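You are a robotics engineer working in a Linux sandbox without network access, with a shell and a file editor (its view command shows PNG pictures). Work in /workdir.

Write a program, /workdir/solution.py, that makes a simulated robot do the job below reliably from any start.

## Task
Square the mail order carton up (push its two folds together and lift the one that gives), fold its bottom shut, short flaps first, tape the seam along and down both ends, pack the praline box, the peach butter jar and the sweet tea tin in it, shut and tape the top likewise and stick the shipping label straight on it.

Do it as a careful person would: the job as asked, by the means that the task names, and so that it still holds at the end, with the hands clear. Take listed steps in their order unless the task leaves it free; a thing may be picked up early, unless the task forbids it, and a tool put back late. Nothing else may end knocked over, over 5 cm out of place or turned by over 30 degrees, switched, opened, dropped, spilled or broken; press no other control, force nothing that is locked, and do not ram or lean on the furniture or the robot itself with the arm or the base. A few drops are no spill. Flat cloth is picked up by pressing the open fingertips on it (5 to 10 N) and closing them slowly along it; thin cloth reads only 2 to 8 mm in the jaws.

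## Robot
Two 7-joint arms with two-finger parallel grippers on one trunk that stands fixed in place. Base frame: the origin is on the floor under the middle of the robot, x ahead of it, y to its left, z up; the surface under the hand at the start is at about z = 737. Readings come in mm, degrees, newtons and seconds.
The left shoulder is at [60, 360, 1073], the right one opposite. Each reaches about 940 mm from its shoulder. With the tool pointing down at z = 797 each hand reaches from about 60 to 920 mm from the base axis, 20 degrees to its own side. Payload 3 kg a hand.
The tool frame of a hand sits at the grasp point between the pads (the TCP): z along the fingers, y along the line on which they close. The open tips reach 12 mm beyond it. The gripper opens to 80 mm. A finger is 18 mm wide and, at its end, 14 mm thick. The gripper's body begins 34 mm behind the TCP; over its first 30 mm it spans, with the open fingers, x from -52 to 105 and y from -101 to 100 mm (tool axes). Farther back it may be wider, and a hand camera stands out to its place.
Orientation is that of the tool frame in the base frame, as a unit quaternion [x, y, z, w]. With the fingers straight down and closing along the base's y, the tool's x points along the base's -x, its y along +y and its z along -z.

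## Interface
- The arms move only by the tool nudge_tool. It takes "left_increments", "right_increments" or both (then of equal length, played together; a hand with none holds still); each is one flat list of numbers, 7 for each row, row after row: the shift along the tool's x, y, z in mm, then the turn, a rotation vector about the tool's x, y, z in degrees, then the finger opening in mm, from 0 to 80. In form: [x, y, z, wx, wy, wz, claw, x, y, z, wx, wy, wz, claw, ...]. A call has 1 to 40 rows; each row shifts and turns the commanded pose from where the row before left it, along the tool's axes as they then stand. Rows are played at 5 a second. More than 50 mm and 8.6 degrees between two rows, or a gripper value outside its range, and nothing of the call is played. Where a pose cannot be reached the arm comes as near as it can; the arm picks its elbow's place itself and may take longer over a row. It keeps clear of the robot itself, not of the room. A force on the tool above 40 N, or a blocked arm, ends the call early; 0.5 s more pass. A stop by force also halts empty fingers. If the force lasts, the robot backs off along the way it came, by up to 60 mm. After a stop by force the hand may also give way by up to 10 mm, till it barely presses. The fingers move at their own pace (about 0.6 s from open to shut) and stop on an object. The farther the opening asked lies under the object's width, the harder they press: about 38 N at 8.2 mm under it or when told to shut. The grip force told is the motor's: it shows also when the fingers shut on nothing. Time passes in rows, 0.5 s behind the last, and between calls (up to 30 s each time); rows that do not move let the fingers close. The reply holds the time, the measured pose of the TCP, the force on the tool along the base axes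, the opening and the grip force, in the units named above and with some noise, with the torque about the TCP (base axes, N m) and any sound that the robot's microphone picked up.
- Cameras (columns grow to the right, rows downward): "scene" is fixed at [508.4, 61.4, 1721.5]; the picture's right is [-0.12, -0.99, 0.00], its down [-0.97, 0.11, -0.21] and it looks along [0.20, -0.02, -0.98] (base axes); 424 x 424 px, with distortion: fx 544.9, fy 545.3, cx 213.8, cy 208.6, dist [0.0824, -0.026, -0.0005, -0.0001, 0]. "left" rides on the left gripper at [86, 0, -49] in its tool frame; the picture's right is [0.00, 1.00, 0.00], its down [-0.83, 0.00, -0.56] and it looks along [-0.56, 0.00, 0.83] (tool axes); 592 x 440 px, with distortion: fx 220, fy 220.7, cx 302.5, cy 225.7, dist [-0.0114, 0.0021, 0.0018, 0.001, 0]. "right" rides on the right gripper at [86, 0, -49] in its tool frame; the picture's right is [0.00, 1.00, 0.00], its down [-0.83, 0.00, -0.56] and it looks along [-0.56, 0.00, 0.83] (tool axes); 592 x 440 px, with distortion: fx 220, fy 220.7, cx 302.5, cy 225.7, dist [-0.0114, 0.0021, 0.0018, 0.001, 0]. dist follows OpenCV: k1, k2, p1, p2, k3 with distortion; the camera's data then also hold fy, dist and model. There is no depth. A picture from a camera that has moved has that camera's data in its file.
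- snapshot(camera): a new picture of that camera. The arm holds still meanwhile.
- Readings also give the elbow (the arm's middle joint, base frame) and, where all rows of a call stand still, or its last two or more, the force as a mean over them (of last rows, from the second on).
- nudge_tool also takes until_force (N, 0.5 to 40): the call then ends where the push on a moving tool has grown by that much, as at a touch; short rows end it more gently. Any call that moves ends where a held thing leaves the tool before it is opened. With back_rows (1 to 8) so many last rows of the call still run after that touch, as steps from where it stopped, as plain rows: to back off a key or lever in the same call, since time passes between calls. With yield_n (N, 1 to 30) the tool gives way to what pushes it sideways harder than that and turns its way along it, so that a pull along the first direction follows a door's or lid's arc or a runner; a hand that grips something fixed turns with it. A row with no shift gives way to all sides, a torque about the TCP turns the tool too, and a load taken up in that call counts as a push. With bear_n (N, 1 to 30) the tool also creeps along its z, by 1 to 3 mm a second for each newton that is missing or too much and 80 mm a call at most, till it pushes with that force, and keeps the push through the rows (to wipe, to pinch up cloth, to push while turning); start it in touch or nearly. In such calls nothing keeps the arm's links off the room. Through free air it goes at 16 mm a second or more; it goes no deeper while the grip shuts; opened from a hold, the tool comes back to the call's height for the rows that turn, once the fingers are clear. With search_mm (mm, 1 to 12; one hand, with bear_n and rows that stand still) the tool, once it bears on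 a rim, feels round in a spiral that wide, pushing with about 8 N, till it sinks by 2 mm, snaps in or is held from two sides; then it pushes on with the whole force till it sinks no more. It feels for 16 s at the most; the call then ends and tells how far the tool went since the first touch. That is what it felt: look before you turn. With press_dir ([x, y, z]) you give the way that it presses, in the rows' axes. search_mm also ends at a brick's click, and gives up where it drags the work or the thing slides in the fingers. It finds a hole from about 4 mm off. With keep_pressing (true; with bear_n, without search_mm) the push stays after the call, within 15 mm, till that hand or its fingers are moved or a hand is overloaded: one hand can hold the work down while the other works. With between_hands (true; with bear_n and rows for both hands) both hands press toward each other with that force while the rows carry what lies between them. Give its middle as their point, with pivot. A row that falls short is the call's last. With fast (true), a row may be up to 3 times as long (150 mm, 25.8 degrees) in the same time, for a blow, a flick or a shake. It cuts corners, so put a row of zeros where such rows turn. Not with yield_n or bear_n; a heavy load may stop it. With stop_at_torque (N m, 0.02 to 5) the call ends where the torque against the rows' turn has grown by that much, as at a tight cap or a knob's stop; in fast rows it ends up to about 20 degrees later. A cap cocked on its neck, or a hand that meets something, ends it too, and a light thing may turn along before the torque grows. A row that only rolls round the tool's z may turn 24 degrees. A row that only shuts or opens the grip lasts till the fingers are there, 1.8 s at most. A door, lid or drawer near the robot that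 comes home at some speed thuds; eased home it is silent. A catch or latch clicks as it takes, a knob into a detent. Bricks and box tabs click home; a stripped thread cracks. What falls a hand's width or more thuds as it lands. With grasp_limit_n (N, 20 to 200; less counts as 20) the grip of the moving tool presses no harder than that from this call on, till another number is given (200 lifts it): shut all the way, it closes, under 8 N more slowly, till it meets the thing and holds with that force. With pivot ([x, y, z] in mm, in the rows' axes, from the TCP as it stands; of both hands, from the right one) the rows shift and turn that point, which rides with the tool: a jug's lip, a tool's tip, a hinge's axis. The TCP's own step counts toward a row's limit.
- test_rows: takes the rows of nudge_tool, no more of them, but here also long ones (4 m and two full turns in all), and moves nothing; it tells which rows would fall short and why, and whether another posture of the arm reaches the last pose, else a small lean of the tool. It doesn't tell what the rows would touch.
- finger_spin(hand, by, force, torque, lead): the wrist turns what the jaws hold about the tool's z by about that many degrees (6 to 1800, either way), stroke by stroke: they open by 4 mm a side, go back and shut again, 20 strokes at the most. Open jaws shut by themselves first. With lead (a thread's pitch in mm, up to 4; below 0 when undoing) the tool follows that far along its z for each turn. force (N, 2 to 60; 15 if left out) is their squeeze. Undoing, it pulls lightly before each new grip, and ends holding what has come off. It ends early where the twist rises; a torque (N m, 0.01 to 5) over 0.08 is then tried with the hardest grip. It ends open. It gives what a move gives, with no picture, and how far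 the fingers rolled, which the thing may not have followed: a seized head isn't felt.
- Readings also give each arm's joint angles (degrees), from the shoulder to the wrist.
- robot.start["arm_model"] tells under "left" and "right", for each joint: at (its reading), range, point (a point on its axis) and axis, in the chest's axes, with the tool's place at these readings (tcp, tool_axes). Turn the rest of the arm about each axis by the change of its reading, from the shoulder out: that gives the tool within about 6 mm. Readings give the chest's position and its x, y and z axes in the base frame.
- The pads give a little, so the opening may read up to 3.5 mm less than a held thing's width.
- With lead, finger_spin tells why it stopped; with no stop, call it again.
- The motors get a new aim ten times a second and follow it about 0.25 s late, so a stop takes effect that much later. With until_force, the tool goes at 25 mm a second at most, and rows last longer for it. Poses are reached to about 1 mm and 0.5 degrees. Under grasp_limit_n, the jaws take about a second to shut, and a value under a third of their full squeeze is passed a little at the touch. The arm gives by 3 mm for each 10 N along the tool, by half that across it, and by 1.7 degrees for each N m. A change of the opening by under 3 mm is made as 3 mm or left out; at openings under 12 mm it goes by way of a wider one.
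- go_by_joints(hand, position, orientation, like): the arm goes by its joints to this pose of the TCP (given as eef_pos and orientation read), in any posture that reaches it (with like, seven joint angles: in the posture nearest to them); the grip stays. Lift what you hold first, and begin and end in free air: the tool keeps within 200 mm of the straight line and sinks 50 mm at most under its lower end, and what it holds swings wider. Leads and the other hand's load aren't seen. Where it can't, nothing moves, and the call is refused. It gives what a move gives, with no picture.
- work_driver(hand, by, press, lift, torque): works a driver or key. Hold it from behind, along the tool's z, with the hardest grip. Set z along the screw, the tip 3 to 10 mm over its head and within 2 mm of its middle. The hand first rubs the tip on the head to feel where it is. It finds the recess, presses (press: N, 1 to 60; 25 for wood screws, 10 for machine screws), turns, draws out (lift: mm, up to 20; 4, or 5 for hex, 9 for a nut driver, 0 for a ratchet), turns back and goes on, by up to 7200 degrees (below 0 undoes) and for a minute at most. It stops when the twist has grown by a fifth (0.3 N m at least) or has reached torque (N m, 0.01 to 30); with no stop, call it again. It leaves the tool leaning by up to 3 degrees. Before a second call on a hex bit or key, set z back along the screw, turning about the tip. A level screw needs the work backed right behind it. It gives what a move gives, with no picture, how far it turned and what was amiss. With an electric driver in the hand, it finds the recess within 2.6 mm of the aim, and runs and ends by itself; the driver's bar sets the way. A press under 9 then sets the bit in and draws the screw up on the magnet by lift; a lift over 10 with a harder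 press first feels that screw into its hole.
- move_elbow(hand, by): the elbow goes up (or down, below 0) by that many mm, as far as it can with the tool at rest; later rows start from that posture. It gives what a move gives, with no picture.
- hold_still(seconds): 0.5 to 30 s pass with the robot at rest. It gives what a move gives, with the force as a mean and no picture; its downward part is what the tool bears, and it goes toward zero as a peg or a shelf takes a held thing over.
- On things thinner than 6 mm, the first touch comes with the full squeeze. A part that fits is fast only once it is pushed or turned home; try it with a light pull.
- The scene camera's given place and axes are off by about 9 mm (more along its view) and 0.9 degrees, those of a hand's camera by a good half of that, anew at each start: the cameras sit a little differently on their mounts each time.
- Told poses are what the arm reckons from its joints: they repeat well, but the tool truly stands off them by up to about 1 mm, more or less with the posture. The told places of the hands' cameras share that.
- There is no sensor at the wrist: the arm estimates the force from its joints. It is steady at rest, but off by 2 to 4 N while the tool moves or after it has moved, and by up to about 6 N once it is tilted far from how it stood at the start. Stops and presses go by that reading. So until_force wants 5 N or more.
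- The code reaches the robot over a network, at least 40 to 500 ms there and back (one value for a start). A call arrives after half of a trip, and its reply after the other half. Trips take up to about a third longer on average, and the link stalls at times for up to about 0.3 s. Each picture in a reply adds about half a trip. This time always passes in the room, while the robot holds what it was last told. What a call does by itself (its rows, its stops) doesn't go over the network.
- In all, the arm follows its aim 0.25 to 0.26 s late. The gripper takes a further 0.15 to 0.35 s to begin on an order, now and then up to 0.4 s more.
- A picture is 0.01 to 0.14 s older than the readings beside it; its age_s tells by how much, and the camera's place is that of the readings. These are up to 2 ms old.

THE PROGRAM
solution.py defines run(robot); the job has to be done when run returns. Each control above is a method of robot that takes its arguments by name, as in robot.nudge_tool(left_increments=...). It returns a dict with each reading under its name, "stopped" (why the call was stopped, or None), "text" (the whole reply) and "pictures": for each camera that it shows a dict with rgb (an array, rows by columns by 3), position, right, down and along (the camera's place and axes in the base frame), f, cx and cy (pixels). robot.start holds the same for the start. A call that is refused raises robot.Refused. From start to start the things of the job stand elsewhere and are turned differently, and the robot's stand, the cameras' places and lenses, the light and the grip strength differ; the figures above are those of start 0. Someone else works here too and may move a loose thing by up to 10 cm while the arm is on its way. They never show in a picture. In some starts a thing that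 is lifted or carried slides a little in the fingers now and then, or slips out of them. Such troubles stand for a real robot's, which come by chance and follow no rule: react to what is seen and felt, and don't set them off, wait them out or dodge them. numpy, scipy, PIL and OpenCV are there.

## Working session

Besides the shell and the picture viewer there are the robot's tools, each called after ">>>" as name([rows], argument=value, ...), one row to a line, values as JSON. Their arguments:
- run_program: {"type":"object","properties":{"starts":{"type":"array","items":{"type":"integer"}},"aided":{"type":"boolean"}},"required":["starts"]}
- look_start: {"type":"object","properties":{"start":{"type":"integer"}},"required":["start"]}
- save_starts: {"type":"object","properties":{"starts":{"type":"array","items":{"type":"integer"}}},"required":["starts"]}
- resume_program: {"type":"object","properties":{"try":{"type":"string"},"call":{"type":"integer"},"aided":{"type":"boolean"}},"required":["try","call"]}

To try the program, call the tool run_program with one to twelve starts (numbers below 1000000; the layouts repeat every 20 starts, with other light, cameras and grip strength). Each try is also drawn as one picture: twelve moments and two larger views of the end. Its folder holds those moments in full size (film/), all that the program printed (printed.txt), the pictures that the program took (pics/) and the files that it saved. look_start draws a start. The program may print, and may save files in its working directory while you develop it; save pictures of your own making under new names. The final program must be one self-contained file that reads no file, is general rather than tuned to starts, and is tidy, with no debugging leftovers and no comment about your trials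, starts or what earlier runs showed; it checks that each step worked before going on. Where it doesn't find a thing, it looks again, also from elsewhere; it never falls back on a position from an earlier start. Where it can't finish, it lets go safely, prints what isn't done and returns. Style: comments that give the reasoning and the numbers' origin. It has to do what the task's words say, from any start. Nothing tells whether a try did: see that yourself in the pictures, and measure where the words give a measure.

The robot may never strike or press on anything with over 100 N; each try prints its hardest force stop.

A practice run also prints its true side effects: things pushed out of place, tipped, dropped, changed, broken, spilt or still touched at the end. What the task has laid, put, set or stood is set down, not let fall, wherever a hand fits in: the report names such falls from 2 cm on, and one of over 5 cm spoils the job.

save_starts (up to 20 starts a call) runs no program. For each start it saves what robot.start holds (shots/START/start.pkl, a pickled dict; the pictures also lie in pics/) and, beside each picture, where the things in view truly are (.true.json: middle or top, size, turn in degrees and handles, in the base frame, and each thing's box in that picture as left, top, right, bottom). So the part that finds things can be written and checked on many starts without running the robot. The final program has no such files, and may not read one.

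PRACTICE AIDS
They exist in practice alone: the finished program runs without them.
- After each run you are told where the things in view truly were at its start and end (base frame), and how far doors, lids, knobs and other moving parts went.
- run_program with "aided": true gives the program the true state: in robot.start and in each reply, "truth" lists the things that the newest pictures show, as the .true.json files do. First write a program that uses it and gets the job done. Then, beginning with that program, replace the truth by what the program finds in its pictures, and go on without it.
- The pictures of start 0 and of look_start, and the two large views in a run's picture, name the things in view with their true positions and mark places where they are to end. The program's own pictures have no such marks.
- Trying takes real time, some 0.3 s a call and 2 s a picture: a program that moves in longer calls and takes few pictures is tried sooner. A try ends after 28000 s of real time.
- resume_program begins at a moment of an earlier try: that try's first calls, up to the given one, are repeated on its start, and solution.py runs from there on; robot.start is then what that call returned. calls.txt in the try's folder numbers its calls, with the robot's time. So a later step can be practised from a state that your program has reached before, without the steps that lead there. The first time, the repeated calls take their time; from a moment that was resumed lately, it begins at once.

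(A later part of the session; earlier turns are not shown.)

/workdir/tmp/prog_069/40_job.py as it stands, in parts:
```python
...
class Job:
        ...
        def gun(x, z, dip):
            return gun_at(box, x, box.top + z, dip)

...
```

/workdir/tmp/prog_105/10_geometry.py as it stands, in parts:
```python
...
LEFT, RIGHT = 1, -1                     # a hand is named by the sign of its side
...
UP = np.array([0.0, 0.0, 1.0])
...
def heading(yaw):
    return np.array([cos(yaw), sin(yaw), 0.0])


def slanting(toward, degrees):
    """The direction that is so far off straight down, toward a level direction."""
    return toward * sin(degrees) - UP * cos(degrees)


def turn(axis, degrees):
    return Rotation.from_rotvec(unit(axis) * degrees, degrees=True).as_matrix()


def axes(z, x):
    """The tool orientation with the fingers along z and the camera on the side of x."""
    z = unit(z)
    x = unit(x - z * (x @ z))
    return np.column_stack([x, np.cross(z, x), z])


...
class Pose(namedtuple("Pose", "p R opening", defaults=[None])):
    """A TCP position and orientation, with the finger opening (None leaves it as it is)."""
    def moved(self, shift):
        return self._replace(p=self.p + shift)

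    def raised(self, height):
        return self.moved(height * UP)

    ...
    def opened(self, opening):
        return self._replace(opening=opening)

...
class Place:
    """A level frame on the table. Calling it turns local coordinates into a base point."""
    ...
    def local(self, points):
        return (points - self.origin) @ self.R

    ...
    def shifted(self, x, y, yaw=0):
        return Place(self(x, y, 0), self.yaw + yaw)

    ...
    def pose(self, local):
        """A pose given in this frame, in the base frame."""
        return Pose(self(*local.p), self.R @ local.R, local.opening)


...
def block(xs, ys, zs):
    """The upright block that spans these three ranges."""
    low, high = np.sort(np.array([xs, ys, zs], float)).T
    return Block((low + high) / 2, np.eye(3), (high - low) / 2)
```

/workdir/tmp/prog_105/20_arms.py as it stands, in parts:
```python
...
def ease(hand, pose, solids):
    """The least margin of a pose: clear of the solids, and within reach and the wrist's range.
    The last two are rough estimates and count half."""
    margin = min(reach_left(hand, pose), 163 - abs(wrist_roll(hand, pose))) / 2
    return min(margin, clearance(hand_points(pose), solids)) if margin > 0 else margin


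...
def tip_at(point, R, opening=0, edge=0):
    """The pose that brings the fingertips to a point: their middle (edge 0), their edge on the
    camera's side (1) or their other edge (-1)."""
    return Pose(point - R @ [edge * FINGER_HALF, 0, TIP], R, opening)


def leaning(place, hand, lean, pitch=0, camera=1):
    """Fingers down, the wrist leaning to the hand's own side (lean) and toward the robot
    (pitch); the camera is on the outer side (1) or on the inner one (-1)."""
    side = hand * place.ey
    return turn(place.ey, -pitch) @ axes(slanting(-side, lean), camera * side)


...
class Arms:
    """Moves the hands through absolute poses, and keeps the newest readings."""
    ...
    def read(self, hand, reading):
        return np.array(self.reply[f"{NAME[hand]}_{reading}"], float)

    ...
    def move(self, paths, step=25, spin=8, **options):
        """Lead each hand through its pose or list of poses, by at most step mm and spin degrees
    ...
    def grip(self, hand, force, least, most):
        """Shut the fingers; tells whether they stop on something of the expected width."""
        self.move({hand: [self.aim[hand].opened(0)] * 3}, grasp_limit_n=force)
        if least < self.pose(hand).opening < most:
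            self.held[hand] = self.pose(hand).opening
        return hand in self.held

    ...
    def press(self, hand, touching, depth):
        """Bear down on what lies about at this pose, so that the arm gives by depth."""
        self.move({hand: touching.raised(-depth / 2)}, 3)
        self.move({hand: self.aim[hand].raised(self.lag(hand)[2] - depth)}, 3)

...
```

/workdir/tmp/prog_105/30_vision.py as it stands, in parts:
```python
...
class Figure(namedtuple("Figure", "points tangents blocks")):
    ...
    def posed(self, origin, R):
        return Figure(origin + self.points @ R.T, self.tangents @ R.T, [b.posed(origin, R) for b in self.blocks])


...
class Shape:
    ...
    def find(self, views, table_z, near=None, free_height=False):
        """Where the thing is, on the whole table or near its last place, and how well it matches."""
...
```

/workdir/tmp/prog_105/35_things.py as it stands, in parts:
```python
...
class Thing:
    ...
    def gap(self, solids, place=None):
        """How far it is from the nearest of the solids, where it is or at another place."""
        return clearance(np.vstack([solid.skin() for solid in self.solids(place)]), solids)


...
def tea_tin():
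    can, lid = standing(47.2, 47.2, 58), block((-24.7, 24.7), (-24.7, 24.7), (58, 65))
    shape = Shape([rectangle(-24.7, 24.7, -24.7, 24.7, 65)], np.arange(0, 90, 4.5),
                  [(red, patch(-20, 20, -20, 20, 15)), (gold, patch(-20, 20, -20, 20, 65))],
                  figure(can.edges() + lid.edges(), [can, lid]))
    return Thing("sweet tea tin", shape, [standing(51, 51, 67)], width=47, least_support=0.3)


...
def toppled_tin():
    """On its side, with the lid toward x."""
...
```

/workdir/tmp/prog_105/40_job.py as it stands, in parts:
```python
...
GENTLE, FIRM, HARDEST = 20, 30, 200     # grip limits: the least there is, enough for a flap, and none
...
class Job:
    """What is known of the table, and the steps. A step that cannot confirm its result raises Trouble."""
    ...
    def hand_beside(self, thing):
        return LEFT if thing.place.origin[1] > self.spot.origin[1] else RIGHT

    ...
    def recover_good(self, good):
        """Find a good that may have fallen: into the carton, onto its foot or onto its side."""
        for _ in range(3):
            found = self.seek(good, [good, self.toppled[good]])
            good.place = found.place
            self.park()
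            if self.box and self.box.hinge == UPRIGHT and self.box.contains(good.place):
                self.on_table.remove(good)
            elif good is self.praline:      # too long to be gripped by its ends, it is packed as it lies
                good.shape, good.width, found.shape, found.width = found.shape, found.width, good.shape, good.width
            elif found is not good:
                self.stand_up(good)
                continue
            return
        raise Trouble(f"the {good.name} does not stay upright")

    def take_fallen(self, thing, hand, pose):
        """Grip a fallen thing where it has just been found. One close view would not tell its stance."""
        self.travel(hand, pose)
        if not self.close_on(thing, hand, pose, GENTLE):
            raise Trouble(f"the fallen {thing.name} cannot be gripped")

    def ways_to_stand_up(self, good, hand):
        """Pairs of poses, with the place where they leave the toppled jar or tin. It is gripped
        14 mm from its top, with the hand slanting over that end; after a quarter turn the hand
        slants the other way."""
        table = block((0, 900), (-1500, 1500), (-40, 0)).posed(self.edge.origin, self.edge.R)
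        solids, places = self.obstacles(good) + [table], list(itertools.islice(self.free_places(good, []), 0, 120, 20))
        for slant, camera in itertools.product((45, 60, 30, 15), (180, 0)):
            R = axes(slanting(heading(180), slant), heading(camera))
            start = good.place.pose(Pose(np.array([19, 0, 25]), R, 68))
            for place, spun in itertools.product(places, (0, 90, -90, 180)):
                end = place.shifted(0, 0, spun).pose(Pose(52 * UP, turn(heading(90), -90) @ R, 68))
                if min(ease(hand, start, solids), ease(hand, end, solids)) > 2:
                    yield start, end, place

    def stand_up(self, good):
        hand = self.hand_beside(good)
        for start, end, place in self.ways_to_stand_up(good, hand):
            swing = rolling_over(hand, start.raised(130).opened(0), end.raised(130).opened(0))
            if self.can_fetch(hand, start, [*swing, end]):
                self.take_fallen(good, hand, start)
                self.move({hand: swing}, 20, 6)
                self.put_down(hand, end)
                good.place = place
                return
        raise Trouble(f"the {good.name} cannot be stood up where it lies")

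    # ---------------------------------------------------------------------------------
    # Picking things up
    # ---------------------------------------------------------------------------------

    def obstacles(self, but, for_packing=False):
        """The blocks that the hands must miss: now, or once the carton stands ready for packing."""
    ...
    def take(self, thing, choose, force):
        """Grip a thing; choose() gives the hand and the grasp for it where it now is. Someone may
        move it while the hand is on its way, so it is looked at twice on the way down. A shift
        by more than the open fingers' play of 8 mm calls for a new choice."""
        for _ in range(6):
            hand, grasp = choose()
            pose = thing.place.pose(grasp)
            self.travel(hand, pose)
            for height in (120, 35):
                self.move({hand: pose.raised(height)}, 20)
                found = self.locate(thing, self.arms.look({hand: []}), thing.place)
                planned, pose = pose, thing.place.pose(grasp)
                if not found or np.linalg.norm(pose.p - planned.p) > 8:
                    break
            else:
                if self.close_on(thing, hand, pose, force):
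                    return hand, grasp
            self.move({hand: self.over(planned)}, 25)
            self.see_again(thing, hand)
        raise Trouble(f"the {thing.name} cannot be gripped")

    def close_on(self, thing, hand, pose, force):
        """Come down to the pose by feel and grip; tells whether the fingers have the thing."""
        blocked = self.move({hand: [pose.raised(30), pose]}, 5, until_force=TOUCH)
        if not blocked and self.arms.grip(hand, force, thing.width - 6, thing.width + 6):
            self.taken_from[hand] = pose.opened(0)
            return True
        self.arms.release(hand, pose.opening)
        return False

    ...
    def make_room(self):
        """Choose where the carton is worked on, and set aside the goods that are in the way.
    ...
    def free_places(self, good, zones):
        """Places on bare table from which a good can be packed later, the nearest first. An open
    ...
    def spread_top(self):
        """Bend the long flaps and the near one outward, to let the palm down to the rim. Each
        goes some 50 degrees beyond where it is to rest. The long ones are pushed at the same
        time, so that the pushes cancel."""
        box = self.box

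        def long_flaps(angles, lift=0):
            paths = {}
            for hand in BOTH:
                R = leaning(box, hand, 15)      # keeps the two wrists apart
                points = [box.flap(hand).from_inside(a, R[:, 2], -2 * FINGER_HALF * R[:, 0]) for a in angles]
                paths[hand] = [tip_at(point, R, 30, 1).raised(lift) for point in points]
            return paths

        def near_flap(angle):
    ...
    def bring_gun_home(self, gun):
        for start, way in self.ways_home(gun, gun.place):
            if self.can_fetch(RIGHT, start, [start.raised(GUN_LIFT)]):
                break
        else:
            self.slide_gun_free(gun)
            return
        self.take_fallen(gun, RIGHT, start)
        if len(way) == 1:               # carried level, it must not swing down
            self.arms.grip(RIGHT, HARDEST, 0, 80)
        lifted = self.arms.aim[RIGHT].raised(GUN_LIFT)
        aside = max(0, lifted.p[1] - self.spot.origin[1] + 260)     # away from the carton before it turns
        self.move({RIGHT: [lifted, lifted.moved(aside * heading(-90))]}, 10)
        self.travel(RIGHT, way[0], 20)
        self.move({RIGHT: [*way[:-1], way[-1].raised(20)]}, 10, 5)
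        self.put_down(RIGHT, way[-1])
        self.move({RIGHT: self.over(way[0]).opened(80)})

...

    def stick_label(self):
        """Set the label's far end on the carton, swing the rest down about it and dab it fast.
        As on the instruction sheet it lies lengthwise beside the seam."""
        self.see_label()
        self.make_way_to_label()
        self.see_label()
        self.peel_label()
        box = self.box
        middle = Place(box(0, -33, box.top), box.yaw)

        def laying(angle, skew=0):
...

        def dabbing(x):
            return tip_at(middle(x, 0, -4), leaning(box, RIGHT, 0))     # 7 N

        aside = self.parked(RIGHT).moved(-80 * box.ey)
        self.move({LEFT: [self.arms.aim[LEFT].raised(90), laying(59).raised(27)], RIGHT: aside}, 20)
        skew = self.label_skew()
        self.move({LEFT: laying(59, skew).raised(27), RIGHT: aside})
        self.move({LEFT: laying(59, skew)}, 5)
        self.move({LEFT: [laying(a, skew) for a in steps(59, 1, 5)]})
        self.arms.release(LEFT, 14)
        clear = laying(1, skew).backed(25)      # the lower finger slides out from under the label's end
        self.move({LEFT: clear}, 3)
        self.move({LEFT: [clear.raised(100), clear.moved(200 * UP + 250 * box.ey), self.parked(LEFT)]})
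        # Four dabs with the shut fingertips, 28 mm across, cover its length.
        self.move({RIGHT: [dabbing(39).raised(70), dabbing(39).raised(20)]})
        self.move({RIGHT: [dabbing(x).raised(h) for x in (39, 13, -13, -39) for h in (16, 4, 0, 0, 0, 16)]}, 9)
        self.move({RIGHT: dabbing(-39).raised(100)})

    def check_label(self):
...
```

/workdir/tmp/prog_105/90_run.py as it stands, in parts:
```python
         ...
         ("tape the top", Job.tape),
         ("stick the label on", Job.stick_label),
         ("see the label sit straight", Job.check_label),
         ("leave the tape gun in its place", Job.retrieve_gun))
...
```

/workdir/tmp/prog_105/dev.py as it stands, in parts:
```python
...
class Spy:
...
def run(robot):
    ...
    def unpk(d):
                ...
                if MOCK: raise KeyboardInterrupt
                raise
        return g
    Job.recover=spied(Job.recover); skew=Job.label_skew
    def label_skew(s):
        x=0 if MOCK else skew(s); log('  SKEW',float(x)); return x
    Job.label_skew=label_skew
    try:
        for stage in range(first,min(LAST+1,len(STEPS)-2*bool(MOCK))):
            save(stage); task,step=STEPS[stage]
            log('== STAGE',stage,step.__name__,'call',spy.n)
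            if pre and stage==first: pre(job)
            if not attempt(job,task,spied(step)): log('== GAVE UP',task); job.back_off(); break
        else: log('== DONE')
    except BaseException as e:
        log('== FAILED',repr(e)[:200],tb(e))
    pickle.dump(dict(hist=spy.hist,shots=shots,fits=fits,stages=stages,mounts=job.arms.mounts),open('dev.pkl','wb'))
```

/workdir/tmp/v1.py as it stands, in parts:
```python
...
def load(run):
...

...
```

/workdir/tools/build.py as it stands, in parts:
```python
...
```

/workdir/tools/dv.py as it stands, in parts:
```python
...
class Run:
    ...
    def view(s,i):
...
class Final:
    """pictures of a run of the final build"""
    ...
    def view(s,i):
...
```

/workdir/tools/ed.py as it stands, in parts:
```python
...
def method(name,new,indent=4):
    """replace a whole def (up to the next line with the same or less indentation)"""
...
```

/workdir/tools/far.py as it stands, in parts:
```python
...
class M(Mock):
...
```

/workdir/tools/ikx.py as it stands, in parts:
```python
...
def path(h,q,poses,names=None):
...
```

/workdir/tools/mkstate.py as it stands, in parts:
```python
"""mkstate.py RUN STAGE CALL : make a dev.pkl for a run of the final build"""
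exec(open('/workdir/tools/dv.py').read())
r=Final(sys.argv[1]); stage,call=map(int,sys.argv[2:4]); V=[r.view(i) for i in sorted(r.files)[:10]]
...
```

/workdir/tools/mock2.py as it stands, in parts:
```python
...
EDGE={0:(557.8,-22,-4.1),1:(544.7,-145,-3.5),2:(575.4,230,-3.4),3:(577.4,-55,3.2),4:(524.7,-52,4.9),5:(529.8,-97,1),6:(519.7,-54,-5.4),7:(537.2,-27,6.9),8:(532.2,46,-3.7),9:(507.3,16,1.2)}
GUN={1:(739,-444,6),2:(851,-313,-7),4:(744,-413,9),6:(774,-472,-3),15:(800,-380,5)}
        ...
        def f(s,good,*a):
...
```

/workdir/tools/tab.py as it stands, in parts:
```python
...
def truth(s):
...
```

View /workdir/runs/105_start242/film.png

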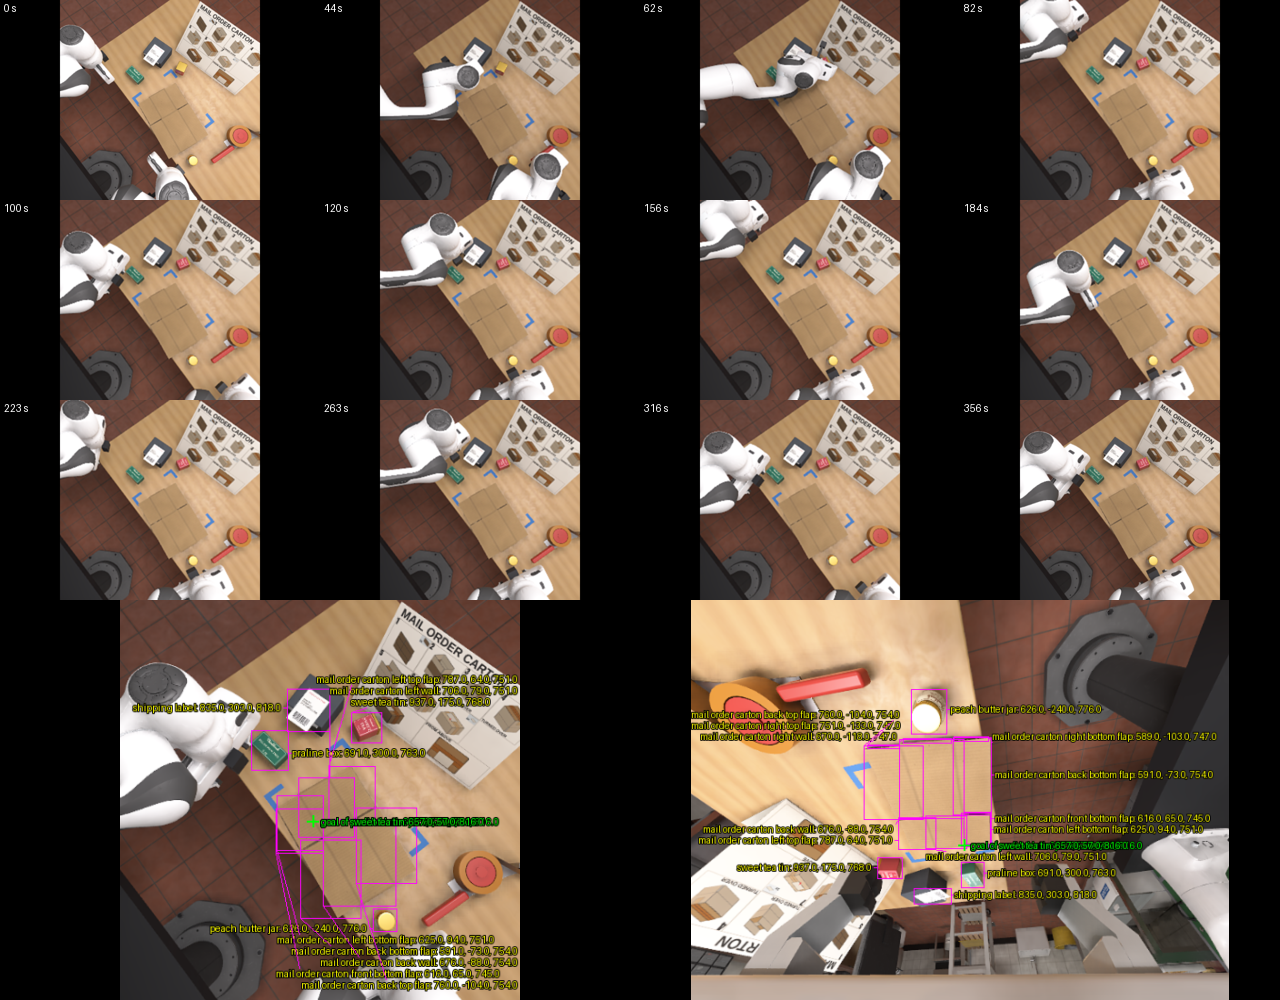

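```bash
cd /workdir && export OMP_NUM_THREADS=1 && sed -n '/    def make_room/,/# Opening/p' prog/40_job.py | head -135; python tools/build.py last=1
```

```text
    def make_room(self):
        """Choose where the carton is worked on, and set aside the goods that are in the way.

        The carton stands flush with the table's edge, where the arms best reach its far end,
        and between the robot's middle and its own first place. The feeder and the gun have to
        stay where they are, so the spot gives way to them."""
        fixed = np.vstack([solid.skin() for thing in (self.label, self.gun) for solid in thing.solids()])
        # What the turning carton, the palms beside it and their cameras sweep through.
        room = [block((-200, far), ys, (-500, 500))
                for far, ys in ((200, (-110, 110)), (115, (-290, 208)), (-10, (-370, 232)))]

        def drawback(spot):
            y = spot.origin[1]
            margins = (clearance(spot.local(fixed), room),
                       # The gun reaches the far wall even if the carton creeps by 22 mm.
                       reach_left(RIGHT, gun_at(spot, 130, 200, 86)) - 22,
                       # A seam over 6 degrees to the right of the line from the robot locks the left wrist.
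                       2 * (spot.yaw + 6 - 0.07 * y))
            detour = abs(y - 0.4 * self.flat.origin[1]) + 3 * abs(spot.yaw - self.edge.yaw)
            return detour - 5 * np.minimum(margins, 0).sum()

        spots = (self.edge.shifted(HALF_LENGTH + 3, y, yaw) for y in steps(-600, 600, 5) for yaw in range(0, -15, -2))
        self.spot = min(spots, key=drawback)
        self.clear_spot()

    def check_room(self):
        """See whether any goods have been moved, and if so into the hands' way."""
        goods = [good for good in self.goods if good in self.on_table]
        if not goods:
            return
        views = self.arms.look({hand: viewpoint(hand, self.spot(0, hand * 290, 30), 150, 22, 380) for hand in BOTH})
        for good in goods:
            if not self.locate(good, views, good.place):
                self.seek(good)
        self.clear_spot(margin=-4)      # so that mere scatter of the measurement moves nothing

    def clear_spot(self, margin=0):
        """Set aside each good that the coming steps would hit, or that could not be packed from
        where it is. What is swept: (frame, x range, y range, least height above the table)."""
        swept = [(self.spot, (-140, 200), (-130, 135), 0),      # the carton while it is turned
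                 (self.spot, (-145, 100), (-292, 212), 48),     # the palms beside it
                 (self.spot, (-66, -18), (-372, 234), 48),      # the cameras
                 (self.gun.place, (-85, 10), (-128, 94), 0)]    # the palm over the gun
        if not self.box:
            swept.append((self.spot, (-140, 115), (-280, 135), 0))      # the carton while it is squared
        if not self.tube:
            for fraction in np.linspace(0, 1, 4):
                place = self.flat.toward(self.spot.shifted(-17, -70), fraction)
                swept += [(place, (-122, 122), (-172, 172), 0),         # the flat carton on its way to the spot
                          (place, (-55, 5), (-200, 200), 0),            # the fingers at its folds
                          (place, (-130, 80), (-200, 200), 48)]         # and the palms over them
        zones = [block(xs, ys, (lowest or -100, 500)).posed(place.origin, place.R) for place, xs, ys, lowest in swept]
        for good in (self.tin, self.jar, self.praline):         # tall ones first: they keep the palm off low ones
            if good in self.on_table and not (good.gap(zones) > margin
                                              and self.good_grasps(good, good.place, True, 5 + margin / 2)):
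                self.set_aside(good, zones)

    def on_bare_table(self, good, place):
        """Whether a good would stand on bare table there, with 12 mm to spare all round."""
        length, width, _ = good.size / 2 + 12
        foot = place.origin + patch(-length, length, -width, width, 0) @ place.R.T
        bare = self.bare[TABLE_CELLS[1].searchsorted(foot[:, 1]), TABLE_CELLS[0].searchsorted(foot[:, 0])]
        return bare.mean() > 0.97 and self.edge.local(foot)[:, 0].min() > 0

    def free_places(self, good, zones):
        """Places on bare table from which a good can be packed later, the nearest first. An open
        finger needs 22 mm beside it, and the carton may end up 12 mm off the spot."""
        others = self.obstacles(good)
        places = [Place(self.spot(x, y, 0), good.place.yaw + spun)
                  for x in steps(-65, 160, 15) for y in steps(-600, 600, 15) for spun in (0, 30, -30, 60, -60)]
        for place in sorted(places, key=lambda p: p.distance(good.place) + abs(p.yaw - good.place.yaw)):
            if (clearance(place.origin[None], zones + others) > 25 and self.on_bare_table(good, place)
                    and good.gap(zones, place) > 5 and good.gap(others, place) > 22
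                    and self.good_grasps(good, place, True, 12)):
                yield place

    def pushes(self, good):
        """Ways (first pose, shift) to push a good square on one of its sides to where it can be
        gripped, the shortest first. With the fingertips 26 mm above the table the goods slide
        rather than tip. The fingers come down 6 mm from it, and may lean to miss its neighbours."""
        hand, solids, place = self.hand_beside(good), self.obstacles(good), good.place
        for distance, side in itertools.product(range(30, 160, 20), range(4)):
            way = heading(place.yaw + 90 * side)
            goal = Place(place.origin + distance * way, place.yaw)
            if not (self.on_bare_table(good, goal) and self.good_grasps(good, goal, False, 5)
                    and all(good.gap(solids, place.toward(goal, f)) > 0 for f in (0.5, 1))):
                continue
            for spun, lean, tilt in itertools.product((0, 180, 90, 270), (0, 15, 30), (0, 15, -15)):
                R = turn(way, tilt) @ turn(np.cross(UP, way), lean) @ axes(-UP, turn(UP, spun) @ way)
                inside = tip_at(place(0, 0, 26), R, 0 if spun % 180 else 20)
                fingers = hand_points(inside)[len(HAND_BODY):] - place.origin
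                front = (fingers[fingers[:, 2] < good.size[2]] @ way).max()
                start = inside.moved(-(good.size[side % 2] / 2 + front + 6) * way)
                body = start.p + HAND_BODY @ R.T
                if (clearance(body, good.solids()) > 3 and body[:, 2].min() > self.table_z + 10
                        and all(ease(hand, start.moved(f * distance * way), solids) > 2 for f in (0, 0.5, 1))):
                    yield start, (distance + 6) * way

    def push_free(self, good):
        """Push a good that is hemmed in out from between its neighbours, if that can be done."""
        hand = self.hand_beside(good)
        for start, shift in self.pushes(good):
            if self.can_fetch(hand, start, [start.moved(shift)]):
                self.travel(hand, start)
                self.move({hand: start.raised(50)}, 20)
                self.move({hand: [start, start.moved(shift)]}, 5, until_force=TOUCH + 2)    # 2 N slide it
                self.move({hand: self.over(self.arms.aim[hand])}, 15)
                self.arms.release(hand, 80)
                good.place = Place(good.place.origin + shift, good.place.yaw)
                self.see_again(good, hand)
                return

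    def set_aside(self, good, zones):
        """Carry a good to the nearest place outside the zones, and see that it stands there."""
        goal, solids = None, self.obstacles(good)
        if not self.good_grasps(good, good.place, False):
            self.push_free(good)

        def choose():
            nonlocal goal
            # The blocks are about 2 mm larger than the hand and the things; at a pinch that is used up.
            grasps = self.good_grasps(good, good.place, False) or [
                *self.good_grasps(good, good.place, False, -2), *itertools.islice(self.stretched_grasps(good), 12)]
            plans = ((place, hand, grasp) for place in self.free_places(good, zones) for hand, grasp in grasps
                     if ease(hand, place.pose(grasp), solids) > 2)
            for goal, hand, grasp in itertools.islice(plans, 20 * len(grasps)):     # each costs a call
                if self.can_fetch(hand, good.place.pose(grasp), [goal.pose(grasp)]):
                    return hand, grasp
            raise Trouble(f"the {good.name} cannot be got out of the way")

        hand, grasp = self.take(good, choose, GENTLE)
        start, end = good.place.pose(grasp).opened(0), goal.pose(grasp).opened(0)
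        # It is carried just above the table, unless it has to pass over things (75 mm tall at most).
        way = [good.place.toward(goal, f) for f in steps(0.1, 1, 0.1)]
        swept = np.vstack([np.vstack([good.solids(at)[0].skin(), hand_points(at.pose(grasp))]) for at in way])
```

>>> run_program(starts=[242], aided=true)

```text
start 242: the program ran to its end; ended at 115 s after 80 calls; force stops 0; side effects: none; picture: runs/106_start242/film.png
truly, at the start (base frame, mm): mail order carton middle [701.0, 49.0, 745.0], turned -100.0 degrees; praline box middle [691.0, 300.0, 763.0], turned -85.0 degrees; mail order carton inside top [657.0, 57.0, 816.0], turned -100.0 degrees; peach butter jar middle [626.0, -240.0, 776.0], turned -58.0 degrees; sweet tea tin middle [908.0, 158.0, 776.0], turned -66.0 degrees; shipping label middle [835.0, 303.0, 818.0], turned -77.0 degrees; mail order carton back bottom flap middle [591.0, -73.0, 754.0], turned to 0.0 degrees (shut 90.0, open 0.0); mail order carton left bottom flap middle [625.0, 94.0, 751.0], turned to 0.0 degrees (shut 90.0, open 0.0); mail order carton back wall middle [676.0, -88.0, 754.0], turned to 178.0 degrees (shut 90.0, open 0.0); label feeder middle [865.0, 310.0, 780.0], turned -77.0 degrees; mail order carton front bottom flap middle [616.0, 65.0, 745.0], turned to 0.0 degrees (shut 90.0, open 0.0); mail order carton left wall middle [706.0, 79.0, 751.0], turned to 2.0 degrees (shut 90.0, open 0.0); mail order carton back top flap middle [760.0, -104.0, 754.0], turned to 0.0 degrees (shut 90.0, open 0.0); mail order carton left top flap middle [787.0, 64.0, 751.0], turned to 0.0 degrees (shut 90.0, open 0.0)
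truly, at the end (base frame, mm): mail order carton middle [701.0, 49.0, 745.0], turned -100.0 degrees; praline box middle [665.0, 310.0, 763.0], turned -86.0 degrees; mail order carton inside top [657.0, 57.0, 816.0], turned -100.0 degrees; peach butter jar middle [671.0, -382.0, 776.0], turned -58.0 degrees; sweet tea tin middle [761.0, 395.0, 776.0], turned -65.0 degrees; shipping label middle [835.0, 303.0, 818.0], turned -77.0 degrees; mail order carton right bottom flap middle [589.0, -103.0, 747.0], turned to -0.0 degrees (shut 90.0, open 0.0); mail order carton left bottom flap middle [625.0, 94.0, 751.0], turned to 0.0 degrees (shut 90.0, open 0.0); mail order carton back bottom flap middle [591.0, -73.0, 754.0], turned to 0.0 degrees (shut 90.0, open 0.0); mail order carton right wall middle [670.0, -118.0, 747.0], turned to 2.0 degrees (shut 90.0, open 0.0); mail order carton back wall middle [676.0, -88.0, 754.0], turned to 178.0 degrees (shut 90.0, open 0.0); mail order carton front bottom flap middle [616.0, 65.0, 745.0], turned to 0.0 degrees (shut 90.0, open 0.0); mail order carton left wall middle [706.0, 79.0, 751.0], turned to 2.0 degrees (shut 90.0, open 0.0); mail order carton right top flap middle [751.0, -133.0, 747.0], turned to -0.0 degrees (shut 90.0, open 0.0); mail order carton back top flap middle [760.0, -104.0, 754.0], turned to 0.0 degrees (shut 90.0, open 0.0); mail order carton left top flap middle [787.0, 64.0, 751.0], turned to 0.0 degrees (shut 90.0, open 0.0)
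truly, parts that move: mail order carton back bottom flap turns from 90 (shut) to 0 (open) degrees: 0 at the start, 0 to 0 on the way, 0 at the end; mail order carton left bottom flap turns from 90 (shut) to 0 (open) degrees: 0 at the start, 0 to 0 on the way, 0 at the end; mail order carton back wall turns from 90 (shut) to 0 (open) degrees: 178 at the start, 178 to 178 on the way, 178 at the end; mail order carton front bottom flap turns from 90 (shut) to 0 (open) degrees: 0 at the start, 0 to 0 on the way, 0 at the end; mail order carton left wall turns from 90 (shut) to 0 (open) degrees: 2 at the start, 2 to 2 on the way, 2 at the end; mail order carton back top flap turns from 90 (shut) to 0 (open) degrees: 0 at the start, 0 to 0 on the way, 0 at the end; mail order carton left top flap turns from 90 (shut) to 0 (open) degrees: 0 at the start, 0 to 0 on the way, 0 at the end; mail order carton front top flap turns from 90 (shut) to 0 (open) degrees: 0 at the start, 0 to 0 on the way, 0 at the end
```

```bash
cd /workdir && export OMP_NUM_THREADS=1 && sed -n '/        swept = np.vstack(\[np.vstack(\[good.solids(at)/,/^    # ---/p' prog/40_job.py | head -14; awk '$2>38 && $2<72' runs/105_start242/calls.txt | cut -c1-100 | tr '\n' ';'; echo; grep -E "take|close_on|set_aside|!!|FIT tin" runs/106_start242/log.txt | head -16 | cut -c1-110;  python - <<'E'
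import sys; sys.path.insert(0,'tools')
from dv import *
r=Final('105_start242'); ims=[]
for i in sorted(r.files)[10:15]:
    v=r.view(i); print(i,v.hand,v.tool.p,np.round(v.tool.R[:,2],2).tolist(), end=' '); p,s=tea_tin().shape.find([v],r.z,Place([908,158,r.z],24)); print(p.origin,round(p.yaw),round(s,2))
E
```

```text
        swept = np.vstack([np.vstack([good.solids(at)[0].skin(), hand_points(at.pose(grasp))]) for at in way])
        lift = 20 if clearance(swept + 15 * UP, solids) > 4 else 95
        self.move({hand: [start.raised(lift), end.raised(lift), end.raised(12)]}, 20, 5)
        self.put_down(hand, end)
        good.place = goal
        self.move({hand: end.raised(120).opened(grasp.opening)})
        self.see_again(good, hand)
        self.travel(hand, self.parked(hand))

    # ---------------------------------------------------------------------------------
21 44.3 s test_rows;22 44.4 s test_rows;23 47.0 s nudge_tool;24 48.1 s nudge_tool;25 49.2 s hold_still;26 49.2 s snapshot;27 51.1 s nudge_tool;28 52.2 s hold_still;29 52.2 s snapshot;30 54.6 s nudge_tool;31 56.5 s nudge_tool;32 58.5 s nudge_tool;33 59.7 s nudge_tool;34 61.0 s nudge_tool;35 61.8 s nudge_tool;36 63.5 s nudge_tool;37 64.9 s nudge_tool;38 66.0 s nudge_tool;39 66.1 s test_rows;40 69.8 s nudge_tool;41 69.8 s test_rows;42 71.8 s nudge_tool;43 71.9 s test_rows;
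  FIT tin [0, 1, 2, 3, 4, 5, 6, 7, 8, 9] [907.5, 158.4, 743.1] 25.5 s0.58 err[0.3, -0.6] -1.5 tilt0 1.2s
#24 take:1393 nu t39 l[0,1,-1]F[0,0,-1]w62 r[0,0,0]F[0,-2,0]w80 w2 b[? -0 ? ?] t[0 -0 0 ?] in[657,57,816] y-10
#25 take:1394 ho t40 l[0,1,-2]F[-1,0,-2]w62 r[0,0,0]F[0,-2,0]w80 w2 b[? ? ? ?] t[0 -0 0 0] in[657,57,816] y-10
  FIT tin [10] [908.1, 157.5, 743.1] 24.6 s0.58 err[0.1, 0.5] -0.6 tilt0 0.1s
#27 take:1393 nu t42 l[0,0,0]F[0,0,0]w62 r[0,0,0]F[0,-2,-1]w80 w2 b[0 ? ? ?] t[0 -0 0 0] in[657,57,816] y-100 
#28 take:1394 ho t43 l[0,0,0]F[0,0,0]w62 r[0,0,0]F[0,-2,-1]w80 w2 b[0 ? ? ?] t[0 -0 0 0] in[657,57,816] y-100 
  FIT tin [11] [907.5, 158.0, 743.1] 24.0 s0.64 err[0.5, -0.2] 0.0 tilt0 0.1s
#30 close_on:1407 nu t45 l[1,0,1]F[0,-1,-1]w62 r[0,0,0]F[0,-2,-2]w80 w2 b[0 ? 0 ?] t[0 -0 0 0] in[657,57,816] 
#31 close_on:1408 nu t47 l[0,0,1]F[-1,-1,-1]w51 r[0,0,0]F[0,-2,-2]w80 w2 b[0 ? 0 ?] t[0 -0 0 0] in[657,57,816]
#32 set_aside:1570 nu t52 l[2,1,-1]F[-2,0,-1]w51 r[0,0,0]F[0,-2,0]w80 w2 b[0 -0 ? 0] t[0 -0 ? 0] in[657,57,816
#36 set_aside:1573 nu t58 l[1,1,-1]F[-1,2,-1]w62 r[0,0,0]F[0,-2,0]w80 w2 b[0 -0 ? 0] t[0 -0 ? 0] in[657,57,816
  FIT tin [12] [761.2, 395.2, 743.1] 25.7 s0.61 err[-0.3, -0.1] -0.7 tilt0 0.1s
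#44 take:1393 nu t68 l[0,0,0]F[1,2,0]w80 r[0,0,1]F[-1,-2,2]w62 w? b[0 -0 0 0] t[? -0 0 0] in[657,57,816] y-100
#45 take:1394 ho t70 l[0,0,0]F[0,2,0]w80 r[0,0,1]F[-1,-2,2]w62 w? b[0 -0 0 0] t[? -0 0 0] in[657,57,816] y-100
#47 take:1393 nu t71 l[0,0,0]F[2,2,0]w80 r[0,0,0]F[0,-3,1]w62 w2 b[? -0 0 0] t[? -0 0 0] in[657,57,816] y-100 
#48 take:1394 ho t72 l[0,0,0]F[2,2,0]w80 r[0,0,0]F[0,-3,1]w62 w2 b[? -0 0 0] t[? -0 0 0] in[657,57,816] y-100 
29 1 [907.7 157.7 921.6] [0.61, 0.28, -0.74] [908.5 157.5 743.4] 25 0.58
33 1 [908.6 156.7 837.9] [0.61, 0.28, -0.74] [907.9 157.1 743.4] 25 0.63
57 1 [ 575.1  321.9 1035. ] [-0.07, 0.01, -1.0] [914.2 182.3 743.4] 72 0.47
60 1 [ 615.7  391.2 1035.5] [-0.05, 0.06, -1.0] [917.2 189.6 743.4] 75 0.41
64 1 [ 691.4  418.  1034.6] [-0.01, 0.07, -1.0] [927.6 160.7 743.4] 23 0.31
```

```bash
cd /workdir && export OMP_NUM_THREADS=1 && cat > tmp/pre8.py <<'E'
def PRE(job):
    a=job.arms; a.aim[RIGHT]=a.aim[RIGHT].opened(0); P=a.aim[RIGHT]; ex=heading(-6)
    def st(m): print(m,np.round(a.read(RIGHT,'eef_pos'),1).tolist(),a.read(RIGHT,'contact_force').tolist(),a.read(RIGHT,'joint angles').astype(int).tolist())
    st('start')
    for x in (0,-26,-52):
        B=P.moved(x*ex-20*UP)
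        job.move({RIGHT:[B.raised(16),B.raised(8)]},9)
        for h in (5,2,0): job.move({RIGHT:B.raised(h)},3); st(f'{x} {h} aim {B.p[2]+h:.1f}')
        job.move({RIGHT:B.raised(16)},9)
    raise KeyboardInterrupt
E
python tools/mkstate.py 105_start240 17 530 && python tools/build.py resume=105_start240:117 extra=tmp/pre8.py
```

```text
resume 105_start240 call 530
```

>>> resume_program(try="105_start240", call=530)

```text
start 240: the program ran to its end; ended at 1024 s after 15 calls; force stops 0; side effects: none; picture: runs/107_start240/film.png
truly, at the start (base frame, mm): mail order carton middle [734.0, 2.0, 738.0], turned -108.0 degrees; praline box middle [664.0, 274.0, 756.0], turned -36.0 degrees; mail order carton inside top [691.0, 16.0, 810.0], turned -108.0 degrees; peach butter jar middle [596.0, -358.0, 769.0], turned -73.0 degrees; sweet tea tin middle [669.0, 162.0, 770.0], turned 84.0 degrees; shipping label middle [783.0, 249.0, 811.0], turned -105.0 degrees; mail order carton back bottom flap middle [609.0, -105.0, 747.0], turned to 0.0 degrees (shut 90.0, open 0.0); mail order carton back wall middle [691.0, -131.0, 747.0], turned to 178.0 degrees (shut 90.0, open 0.0); label feeder middle [813.0, 241.0, 774.0], turned -105.0 degrees; mail order carton left bottom flap middle [664.0, 56.0, 744.0], turned to 0.0 degrees (shut 90.0, open 0.0); mail order carton front bottom flap middle [651.0, 28.0, 738.0], turned to 0.0 degrees (shut 90.0, open 0.0); mail order carton back top flap middle [774.0, -157.0, 747.0], turned to 0.0 degrees (shut 90.0, open 0.0); mail order carton left wall middle [743.0, 31.0, 744.0], turned to 2.0 degrees (shut 90.0, open 0.0)
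truly, at the end (base frame, mm): mail order carton middle [653.0, -82.0, 789.0], turned 174.0 degrees; praline box middle [684.0, -13.0, 763.0], turned 174.0 degrees; mail order carton inside top [660.0, -11.0, 744.0], turned 174.0 degrees; sweet tea tin middle [611.0, 29.0, 777.0], turned 83.0 degrees; shipping label middle [656.0, -43.0, 841.0], turned -96.0 degrees; mail order carton front top flap middle [657.0, -47.0, 839.0], turned to 90.2 degrees (shut 90.0, open 0.0); mail order carton right top flap middle [594.0, -4.0, 836.0], turned to 89.9 degrees (shut 90.0, open 0.0); mail order carton back top flap middle [664.0, 25.0, 839.0], turned to 90.3 degrees (shut 90.0, open 0.0); mail order carton left top flap middle [726.0, -17.0, 836.0], turned to 89.9 degrees (shut 90.0, open 0.0); mail order carton right wall middle [559.0, 0.0, 789.0], turned to 89.8 degrees (shut 90.0, open 0.0); mail order carton front bottom flap middle [657.0, -47.0, 738.0], turned to 90.0 degrees (shut 90.0, open 0.0); mail order carton back wall middle [668.0, 61.0, 789.0], turned to 90.2 degrees (shut 90.0, open 0.0); mail order carton left wall middle [762.0, -21.0, 789.0], turned to 89.8 degrees (shut 90.0, open 0.0); mail order carton back bottom flap middle [664.0, 25.0, 738.0], turned to 90.0 degrees (shut 90.0, open 0.0); mail order carton left bottom flap middle [726.0, -17.0, 742.0], turned to 89.7 degrees (shut 90.0, open 0.0); label feeder middle [813.0, 241.0, 774.0], turned -105.0 degrees
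truly, parts that move: mail order carton back bottom flap turns from 90 (shut) to 0 (open) degrees: 0 at the start, -1.6 to 90.3 on the way, 90 at the end; mail order carton back wall turns from 90 (shut) to 0 (open) degrees: 178 at the start, 45 to 178 on the way, 90.2 at the end; mail order carton left bottom flap turns from 90 (shut) to 0 (open) degrees: 0 at the start, 0 to 100.8 on the way, 89.7 at the end; mail order carton front bottom flap turns from 90 (shut) to 0 (open) degrees: 0 at the start, -1.5 to 90.2 on the way, 90 at the end; mail order carton back top flap turns from 90 (shut) to 0 (open) degrees: 0 at the start, -115.4 to 90.4 on the way, 90.3 at the end; mail order carton left wall turns from 90 (shut) to 0 (open) degrees: 2 at the start, 2 to 135 on the way, 89.8 at the end; mail order carton left top flap turns from 90 (shut) to 0 (open) degrees: 0 at the start, -8 to 100.2 on the way, 89.9 at the end; mail order carton front top flap turns from 90 (shut) to 0 (open) degrees: 0 at the start, -115.1 to 90.3 on the way, 90.2 at the end
start [695.8, -46.3, 869.4] [0.3, 1.2, 0.5] [32, 41, -7, 87, 6, 51, -61]
0 5 aim 854.4 [695.4, -46.8, 854.0] [-0.1, 0.4, 0.5] [32, 43, -7, 87, 6, 49, -61]
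0 2 aim 851.4 [695.5, -46.8, 853.9] [-2.0, -0.4, 5.6] [31, 43, -7, 87, 6, 49, -61]
0 0 aim 849.4 [695.5, -46.8, 853.9] [-3.8, -1.3, 9.5] [31, 43, -7, 87, 6, 49, -61]
-26 5 aim 854.4 [669.7, -43.4, 854.3] [-0.9, 0.9, 0.7] [33, 39, -6, 94, 5, 46, -59]
-26 2 aim 851.4 [669.8, -43.4, 854.2] [-3.0, -0.4, 6.0] [33, 39, -6, 94, 5, 46, -59]
-26 0 aim 849.4 [669.8, -43.4, 854.1] [-4.7, -1.2, 10.3] [33, 39, -6, 94, 5, 46, -59]
-52 5 aim 854.4 [643.4, -41.3, 854.6] [-1.0, 0.8, 0.6] [34, 35, -6, 100, 5, 43, -58]
-52 2 aim 851.4 [643.3, -40.7, 854.0] [-3.2, -0.5, 6.6] [34, 36, -6, 100, 5, 43, -58]
-52 0 aim 849.4 [643.3, -40.7, 854.0] [-5.0, -1.6, 11.0] [34, 36, -6, 100, 5, 43, -58]
```

```bash
cd /workdir && export OMP_NUM_THREADS=1 && python - <<'E'
import sys; sys.path.insert(0,'tools'); from ed import *
sub('''        """Set the label's far end on the carton, swing the rest down about it and dab it fast.
        As on the instruction sheet it lies lengthwise beside the seam."""''','''        """Set the label's far end on the carton and swing the rest down about it."""''')
sub('''    def stick_label(self):''','''    def label_place(self):
        """As on the instruction sheet, the label belongs lengthwise beside the seam."""
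        return Place(self.box(0, -33, self.box.top), self.box.yaw)

    def lay_label(self):''')
sub('''        box = self.box
        middle = Place(box(0, -33, box.top), box.yaw)
''','''        box, middle = self.box, self.label_place()
''')
sub('''        def dabbing(x):
            return tip_at(middle(x, 0, -4), leaning(box, RIGHT, 0))     # 7 N

''','')
sub('''        # Four dabs with the shut fingertips, 28 mm across, cover its length.
        self.move({RIGHT: [dabbing(39).raised(70), dabbing(39).raised(20)]})
        self.move({RIGHT: [dabbing(x).raised(h) for x in (39, 13, -13, -39) for h in (16, 4, 0, 0, 0, 16)]}, 9)
        self.move({RIGHT: dabbing(-39).raised(100)})
''','''
    def dab_label(self):
        """Four dabs (10 N) with the shut fingertips, 28 mm across, cover the label's length."""
        middle = self.label_place()
        dabs = [tip_at(middle(x, 0, 0), leaning(middle, RIGHT, 0)) for x in (39, 13, -13, -39)]
        self.move({RIGHT: dabs[0].raised(66)})
        for dab in dabs:
            self.move({RIGHT: dab.raised(12)}, 9)
            self.arms.press(RIGHT, dab, 5)
            self.move({RIGHT: dab.raised(12)}, 9)
        self.move({RIGHT: dabs[-1].raised(96)})
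''')
sub('''         ("stick the label on", Job.stick_label),
''','''         ("lay the label on", Job.lay_label),
         ("press the label down", Job.dab_label),
''')
sub('''    def close_on(self, thing, hand, pose, force):
        """Come down to the pose by feel and grip; tells whether the fingers have the thing."""''','''    def close_on(self, width, hand, pose, force):
        """Come down to the pose by feel and grip; tells whether the fingers have a thing of that width."""''')
sub("self.arms.grip(hand, force, thing.width - 6, thing.width + 6)","self.arms.grip(hand, force, width - 6, width + 6)")
sub("if self.close_on(thing, hand, pose, force):","if self.close_on(thing.width, hand, pose, force):")
sub("def take_fallen(self, thing, hand, pose):","def take_fallen(self, thing, hand, pose, width):")
sub("if not self.close_on(thing, hand, pose, GENTLE):","if not self.close_on(width, hand, pose, GENTLE):")
sub("self.take_fallen(gun, RIGHT, start)","self.take_fallen(gun, RIGHT, start, gun.width)")
method('ways_to_stand_up','''    def ways_to_stand_up(self, good, hand):
        """Ways (first pose, last pose, width held, place where it is left) for a toppled jar or tin.

        It is gripped 14 mm from its top, with the hand slanting over that end; after a quarter turn
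        the hand slants the other way. Where that lacks room or reach, the good is first carried as it
        lies, by its sides or by its ends (65 mm), to a place that has them."""
        table = block((0, 900), (-1500, 1500), (-40, 0)).posed(self.edge.origin, self.edge.R)
        solids = self.obstacles(good) + [table]
        places = [place.shifted(0, 0, spun) for place in itertools.islice(self.free_places(good, []), 0, 120, 20)
                  for spun in (0, 90, -90, 180)]

        def fits(pose):
            return ease(hand, pose, solids) > 2

        turns = [axes(slanting(heading(180), slant), heading(camera))
                 for slant in (45, 60, 30, 15) for camera in (180, 0)]
        by_its_top = [Pose(np.array([19, 0, 25]), R, 68) for R in turns]
        for grasp, place in itertools.product(by_its_top, places):
            start, end = good.place.pose(grasp), place.pose(Pose(52 * UP, turn(heading(90), -90) @ grasp.R, 68))
            if fits(start) and fits(end):
                yield start, end, good.width, place
        roomy = [place for place in places if any(fits(place.pose(grasp)) for grasp in by_its_top[:2])]
        for offset, askew, pitch, yaw in itertools.product((0, 10, 20), (0, 15, -15), (0, 25, 42, 55), range(0, 360, 90)):
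            x = heading(yaw + askew)
            grasp = Pose(34 * UP - offset * x, axes(slanting(x, pitch), x), 80)
            if fits(start := good.place.pose(grasp)):
                yield from ((start, place.pose(grasp), 65 if yaw % 180 else good.width, place)
                            for place in roomy if fits(place.pose(grasp)))
''')
sub("for start, end, place in self.ways_to_stand_up(good, hand):","for start, end, width, place in self.ways_to_stand_up(good, hand):")
sub("self.take_fallen(good, hand, start)","self.take_fallen(good, hand, start, width)")
sub('''onto its foot or onto its side."""
        for _ in range(3):''','''onto its foot or onto its side."""
        for _ in range(4):''')
E
grep -n "close_on(\|stick_label" prog/*.py tools/*.py | cut -c1-140; sed -i 's/len(STEPS)-2\*bool(MOCK)/len(STEPS)-2*bool(MOCK)/' prog/dev.py
python tools/mkstate.py 105_start242 1 38 && cat > tmp/g4.py <<'E'
exec(open('/workdir/tools/dv.py').read())
st=pickle.load(open('/workdir/runs/105_start242/dev.pkl','rb'))['stages'][101][2]
Arms.__init__=lambda s,r:None; j=Job(None); j.table_z=st['z']; j.bare=st['bare']
for k in ('flat','edge','spot'): setattr(j,k,unpk(st[k]))
for k in ('praline','jar','tin','gun','label'): getattr(j,k).place=unpk(st[k])
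r=Final('105_start242'); p,s=toppled_tin().shape.find([r.view(i) for i in (57,60,64)],r.z); print(p.origin,p.yaw,s)
for dx,dy,yaw in [(0,0,p.yaw)]+[(-20,-20,y) for y in range(0,360,45)]:
    j.tin.place=Place(p.origin+[dx,dy,0],yaw); t=time.time(); w=next(j.ways_to_stand_up(j.tin,LEFT),None)
    print(round(yaw),w and (np.round(w[0].R[:,2],2).tolist(),np.int_(w[1].p).tolist(),w[2]),round(time.time()-t,1))
E
python tmp/g4.py
```

```text
prog/40_job.py:215:        if not self.close_on(width, hand, pose, GENTLE):
prog/40_job.py:354:                if self.close_on(thing.width, hand, pose, force):
prog/40_job.py:360:    def close_on(self, width, hand, pose, force):
tools/rep.py:7:        if l.startswith('!!') and not re.search('shipping label|fold_|crease|hold_shut|stick_label|put_down|lay_tape.*moved',
[937.  175.  743.4] 342.07667082791875 0.5492930365598516
342 None 11.3
0 None 14.9
45 None 14.2
90 None 14.7
135 ([0.71, 0.41, -0.57], [780, 421, 777], 65) 14.5
180 ([0.65, 0.17, -0.74], [806, 180, 777], 47) 15.8
225 ([0.71, 0.41, -0.57], [712, 191, 777], 47) 15.7
270 None 17.1
315 None 15.7
```

```bash
cd /workdir && export OMP_NUM_THREADS=1 && cat > tools/topcov.py <<'E'
import sys,os; sys.path.insert(0,'/workdir/tools'); os.chdir('/workdir')
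from far import *
def one(n):
    st=pickle.load(open(f'shots/{n}/start.pkl','rb')); T=truth(n); m=M(st); job=Job(m); z=job.table_z=T['praline box']['foot_top_z'][0]
    if n==0: T['mail order carton']=dict(centre=[734,2],yaw=-108)
    P=lambda k,d=0:Place([*T[k]['centre'][:2],z],T[k]['yaw']+d); c=P('mail order carton',90); e=EDGE[n]
    job.label.place=P('shipping label',90)
    for g in job.goods: g.place=P(g.name)
    job.flat=c.shifted(0,-70); job.edge=Place([e[0],e[1],z],e[2]); job.gun_home=job.gun.place=P('red tape gun') if 'red tape gun' in T else Place([*GUN[n][:2],z],GUN[n][2])
    job.clear_spot=lambda:0; job.make_room(); rg=np.random.default_rng(n); out=[]
    table = block((0, 900), (-1500, 1500), (-40, 0)).posed(job.edge.origin, job.edge.R)
    for g in (job.tin,job.jar):
        p0=g.place; S=job.obstacles(g)+[table]; k=0; hand=job.hand_beside(g)
        while k<12:
            p=Place(p0.origin+[*rg.normal(0,35,2),0],rg.uniform(0,360))
            if job.toppled[g].gap(S[:-1],p)<0 or job.edge.local(p.origin)[0]<10: continue
            k+=1; f=lambda gr,mg=2:ease(hand,p.pose(gr),S)>mg
            def fam(leans,zs,mg=2): return any(f(Pose(h*UP-o*heading(y+a),turn(heading(y+a),l)@axes(slanting(heading(y+a),pi),heading(y+a)),80 if y%180 or a else 62),mg) for l in leans for h in zs for o in (0,10,20) for a in (0,15,-15) for pi in (0,25,42,55) for y in range(0,360,90))
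            lv=0 if any(f(Pose(np.array([19,0,25]),axes(slanting(heading(180),s),heading(c)),68)) for s in (45,60,30,15) for c in (180,0)) else 1 if fam([0],[34]) else 2 if fam([0],[44]) else 3 if fam([15,-15],[40]) else 4
            out.append((n,g is job.jar,lv))
    return out
if __name__=='__main__':
    from multiprocessing import Pool
    A=np.array(sum(Pool(2).map(one,range(20)),[]))
    for j in (0,1): print('jar' if j else 'tin',np.bincount(A[A[:,1]==j,2],minlength=5))
    print('layout 2',np.bincount(A[(A[:,0]==2)&(A[:,1]==0),2],minlength=5))
E
time python tools/topcov.py
```

```text
tin [177  52   0   7   4]
jar [201  39   0   0   0]
layout 2 [0 6 0 5 1]
real	0m11.767s
user	0m19.568s
sys	0m0.207s
```

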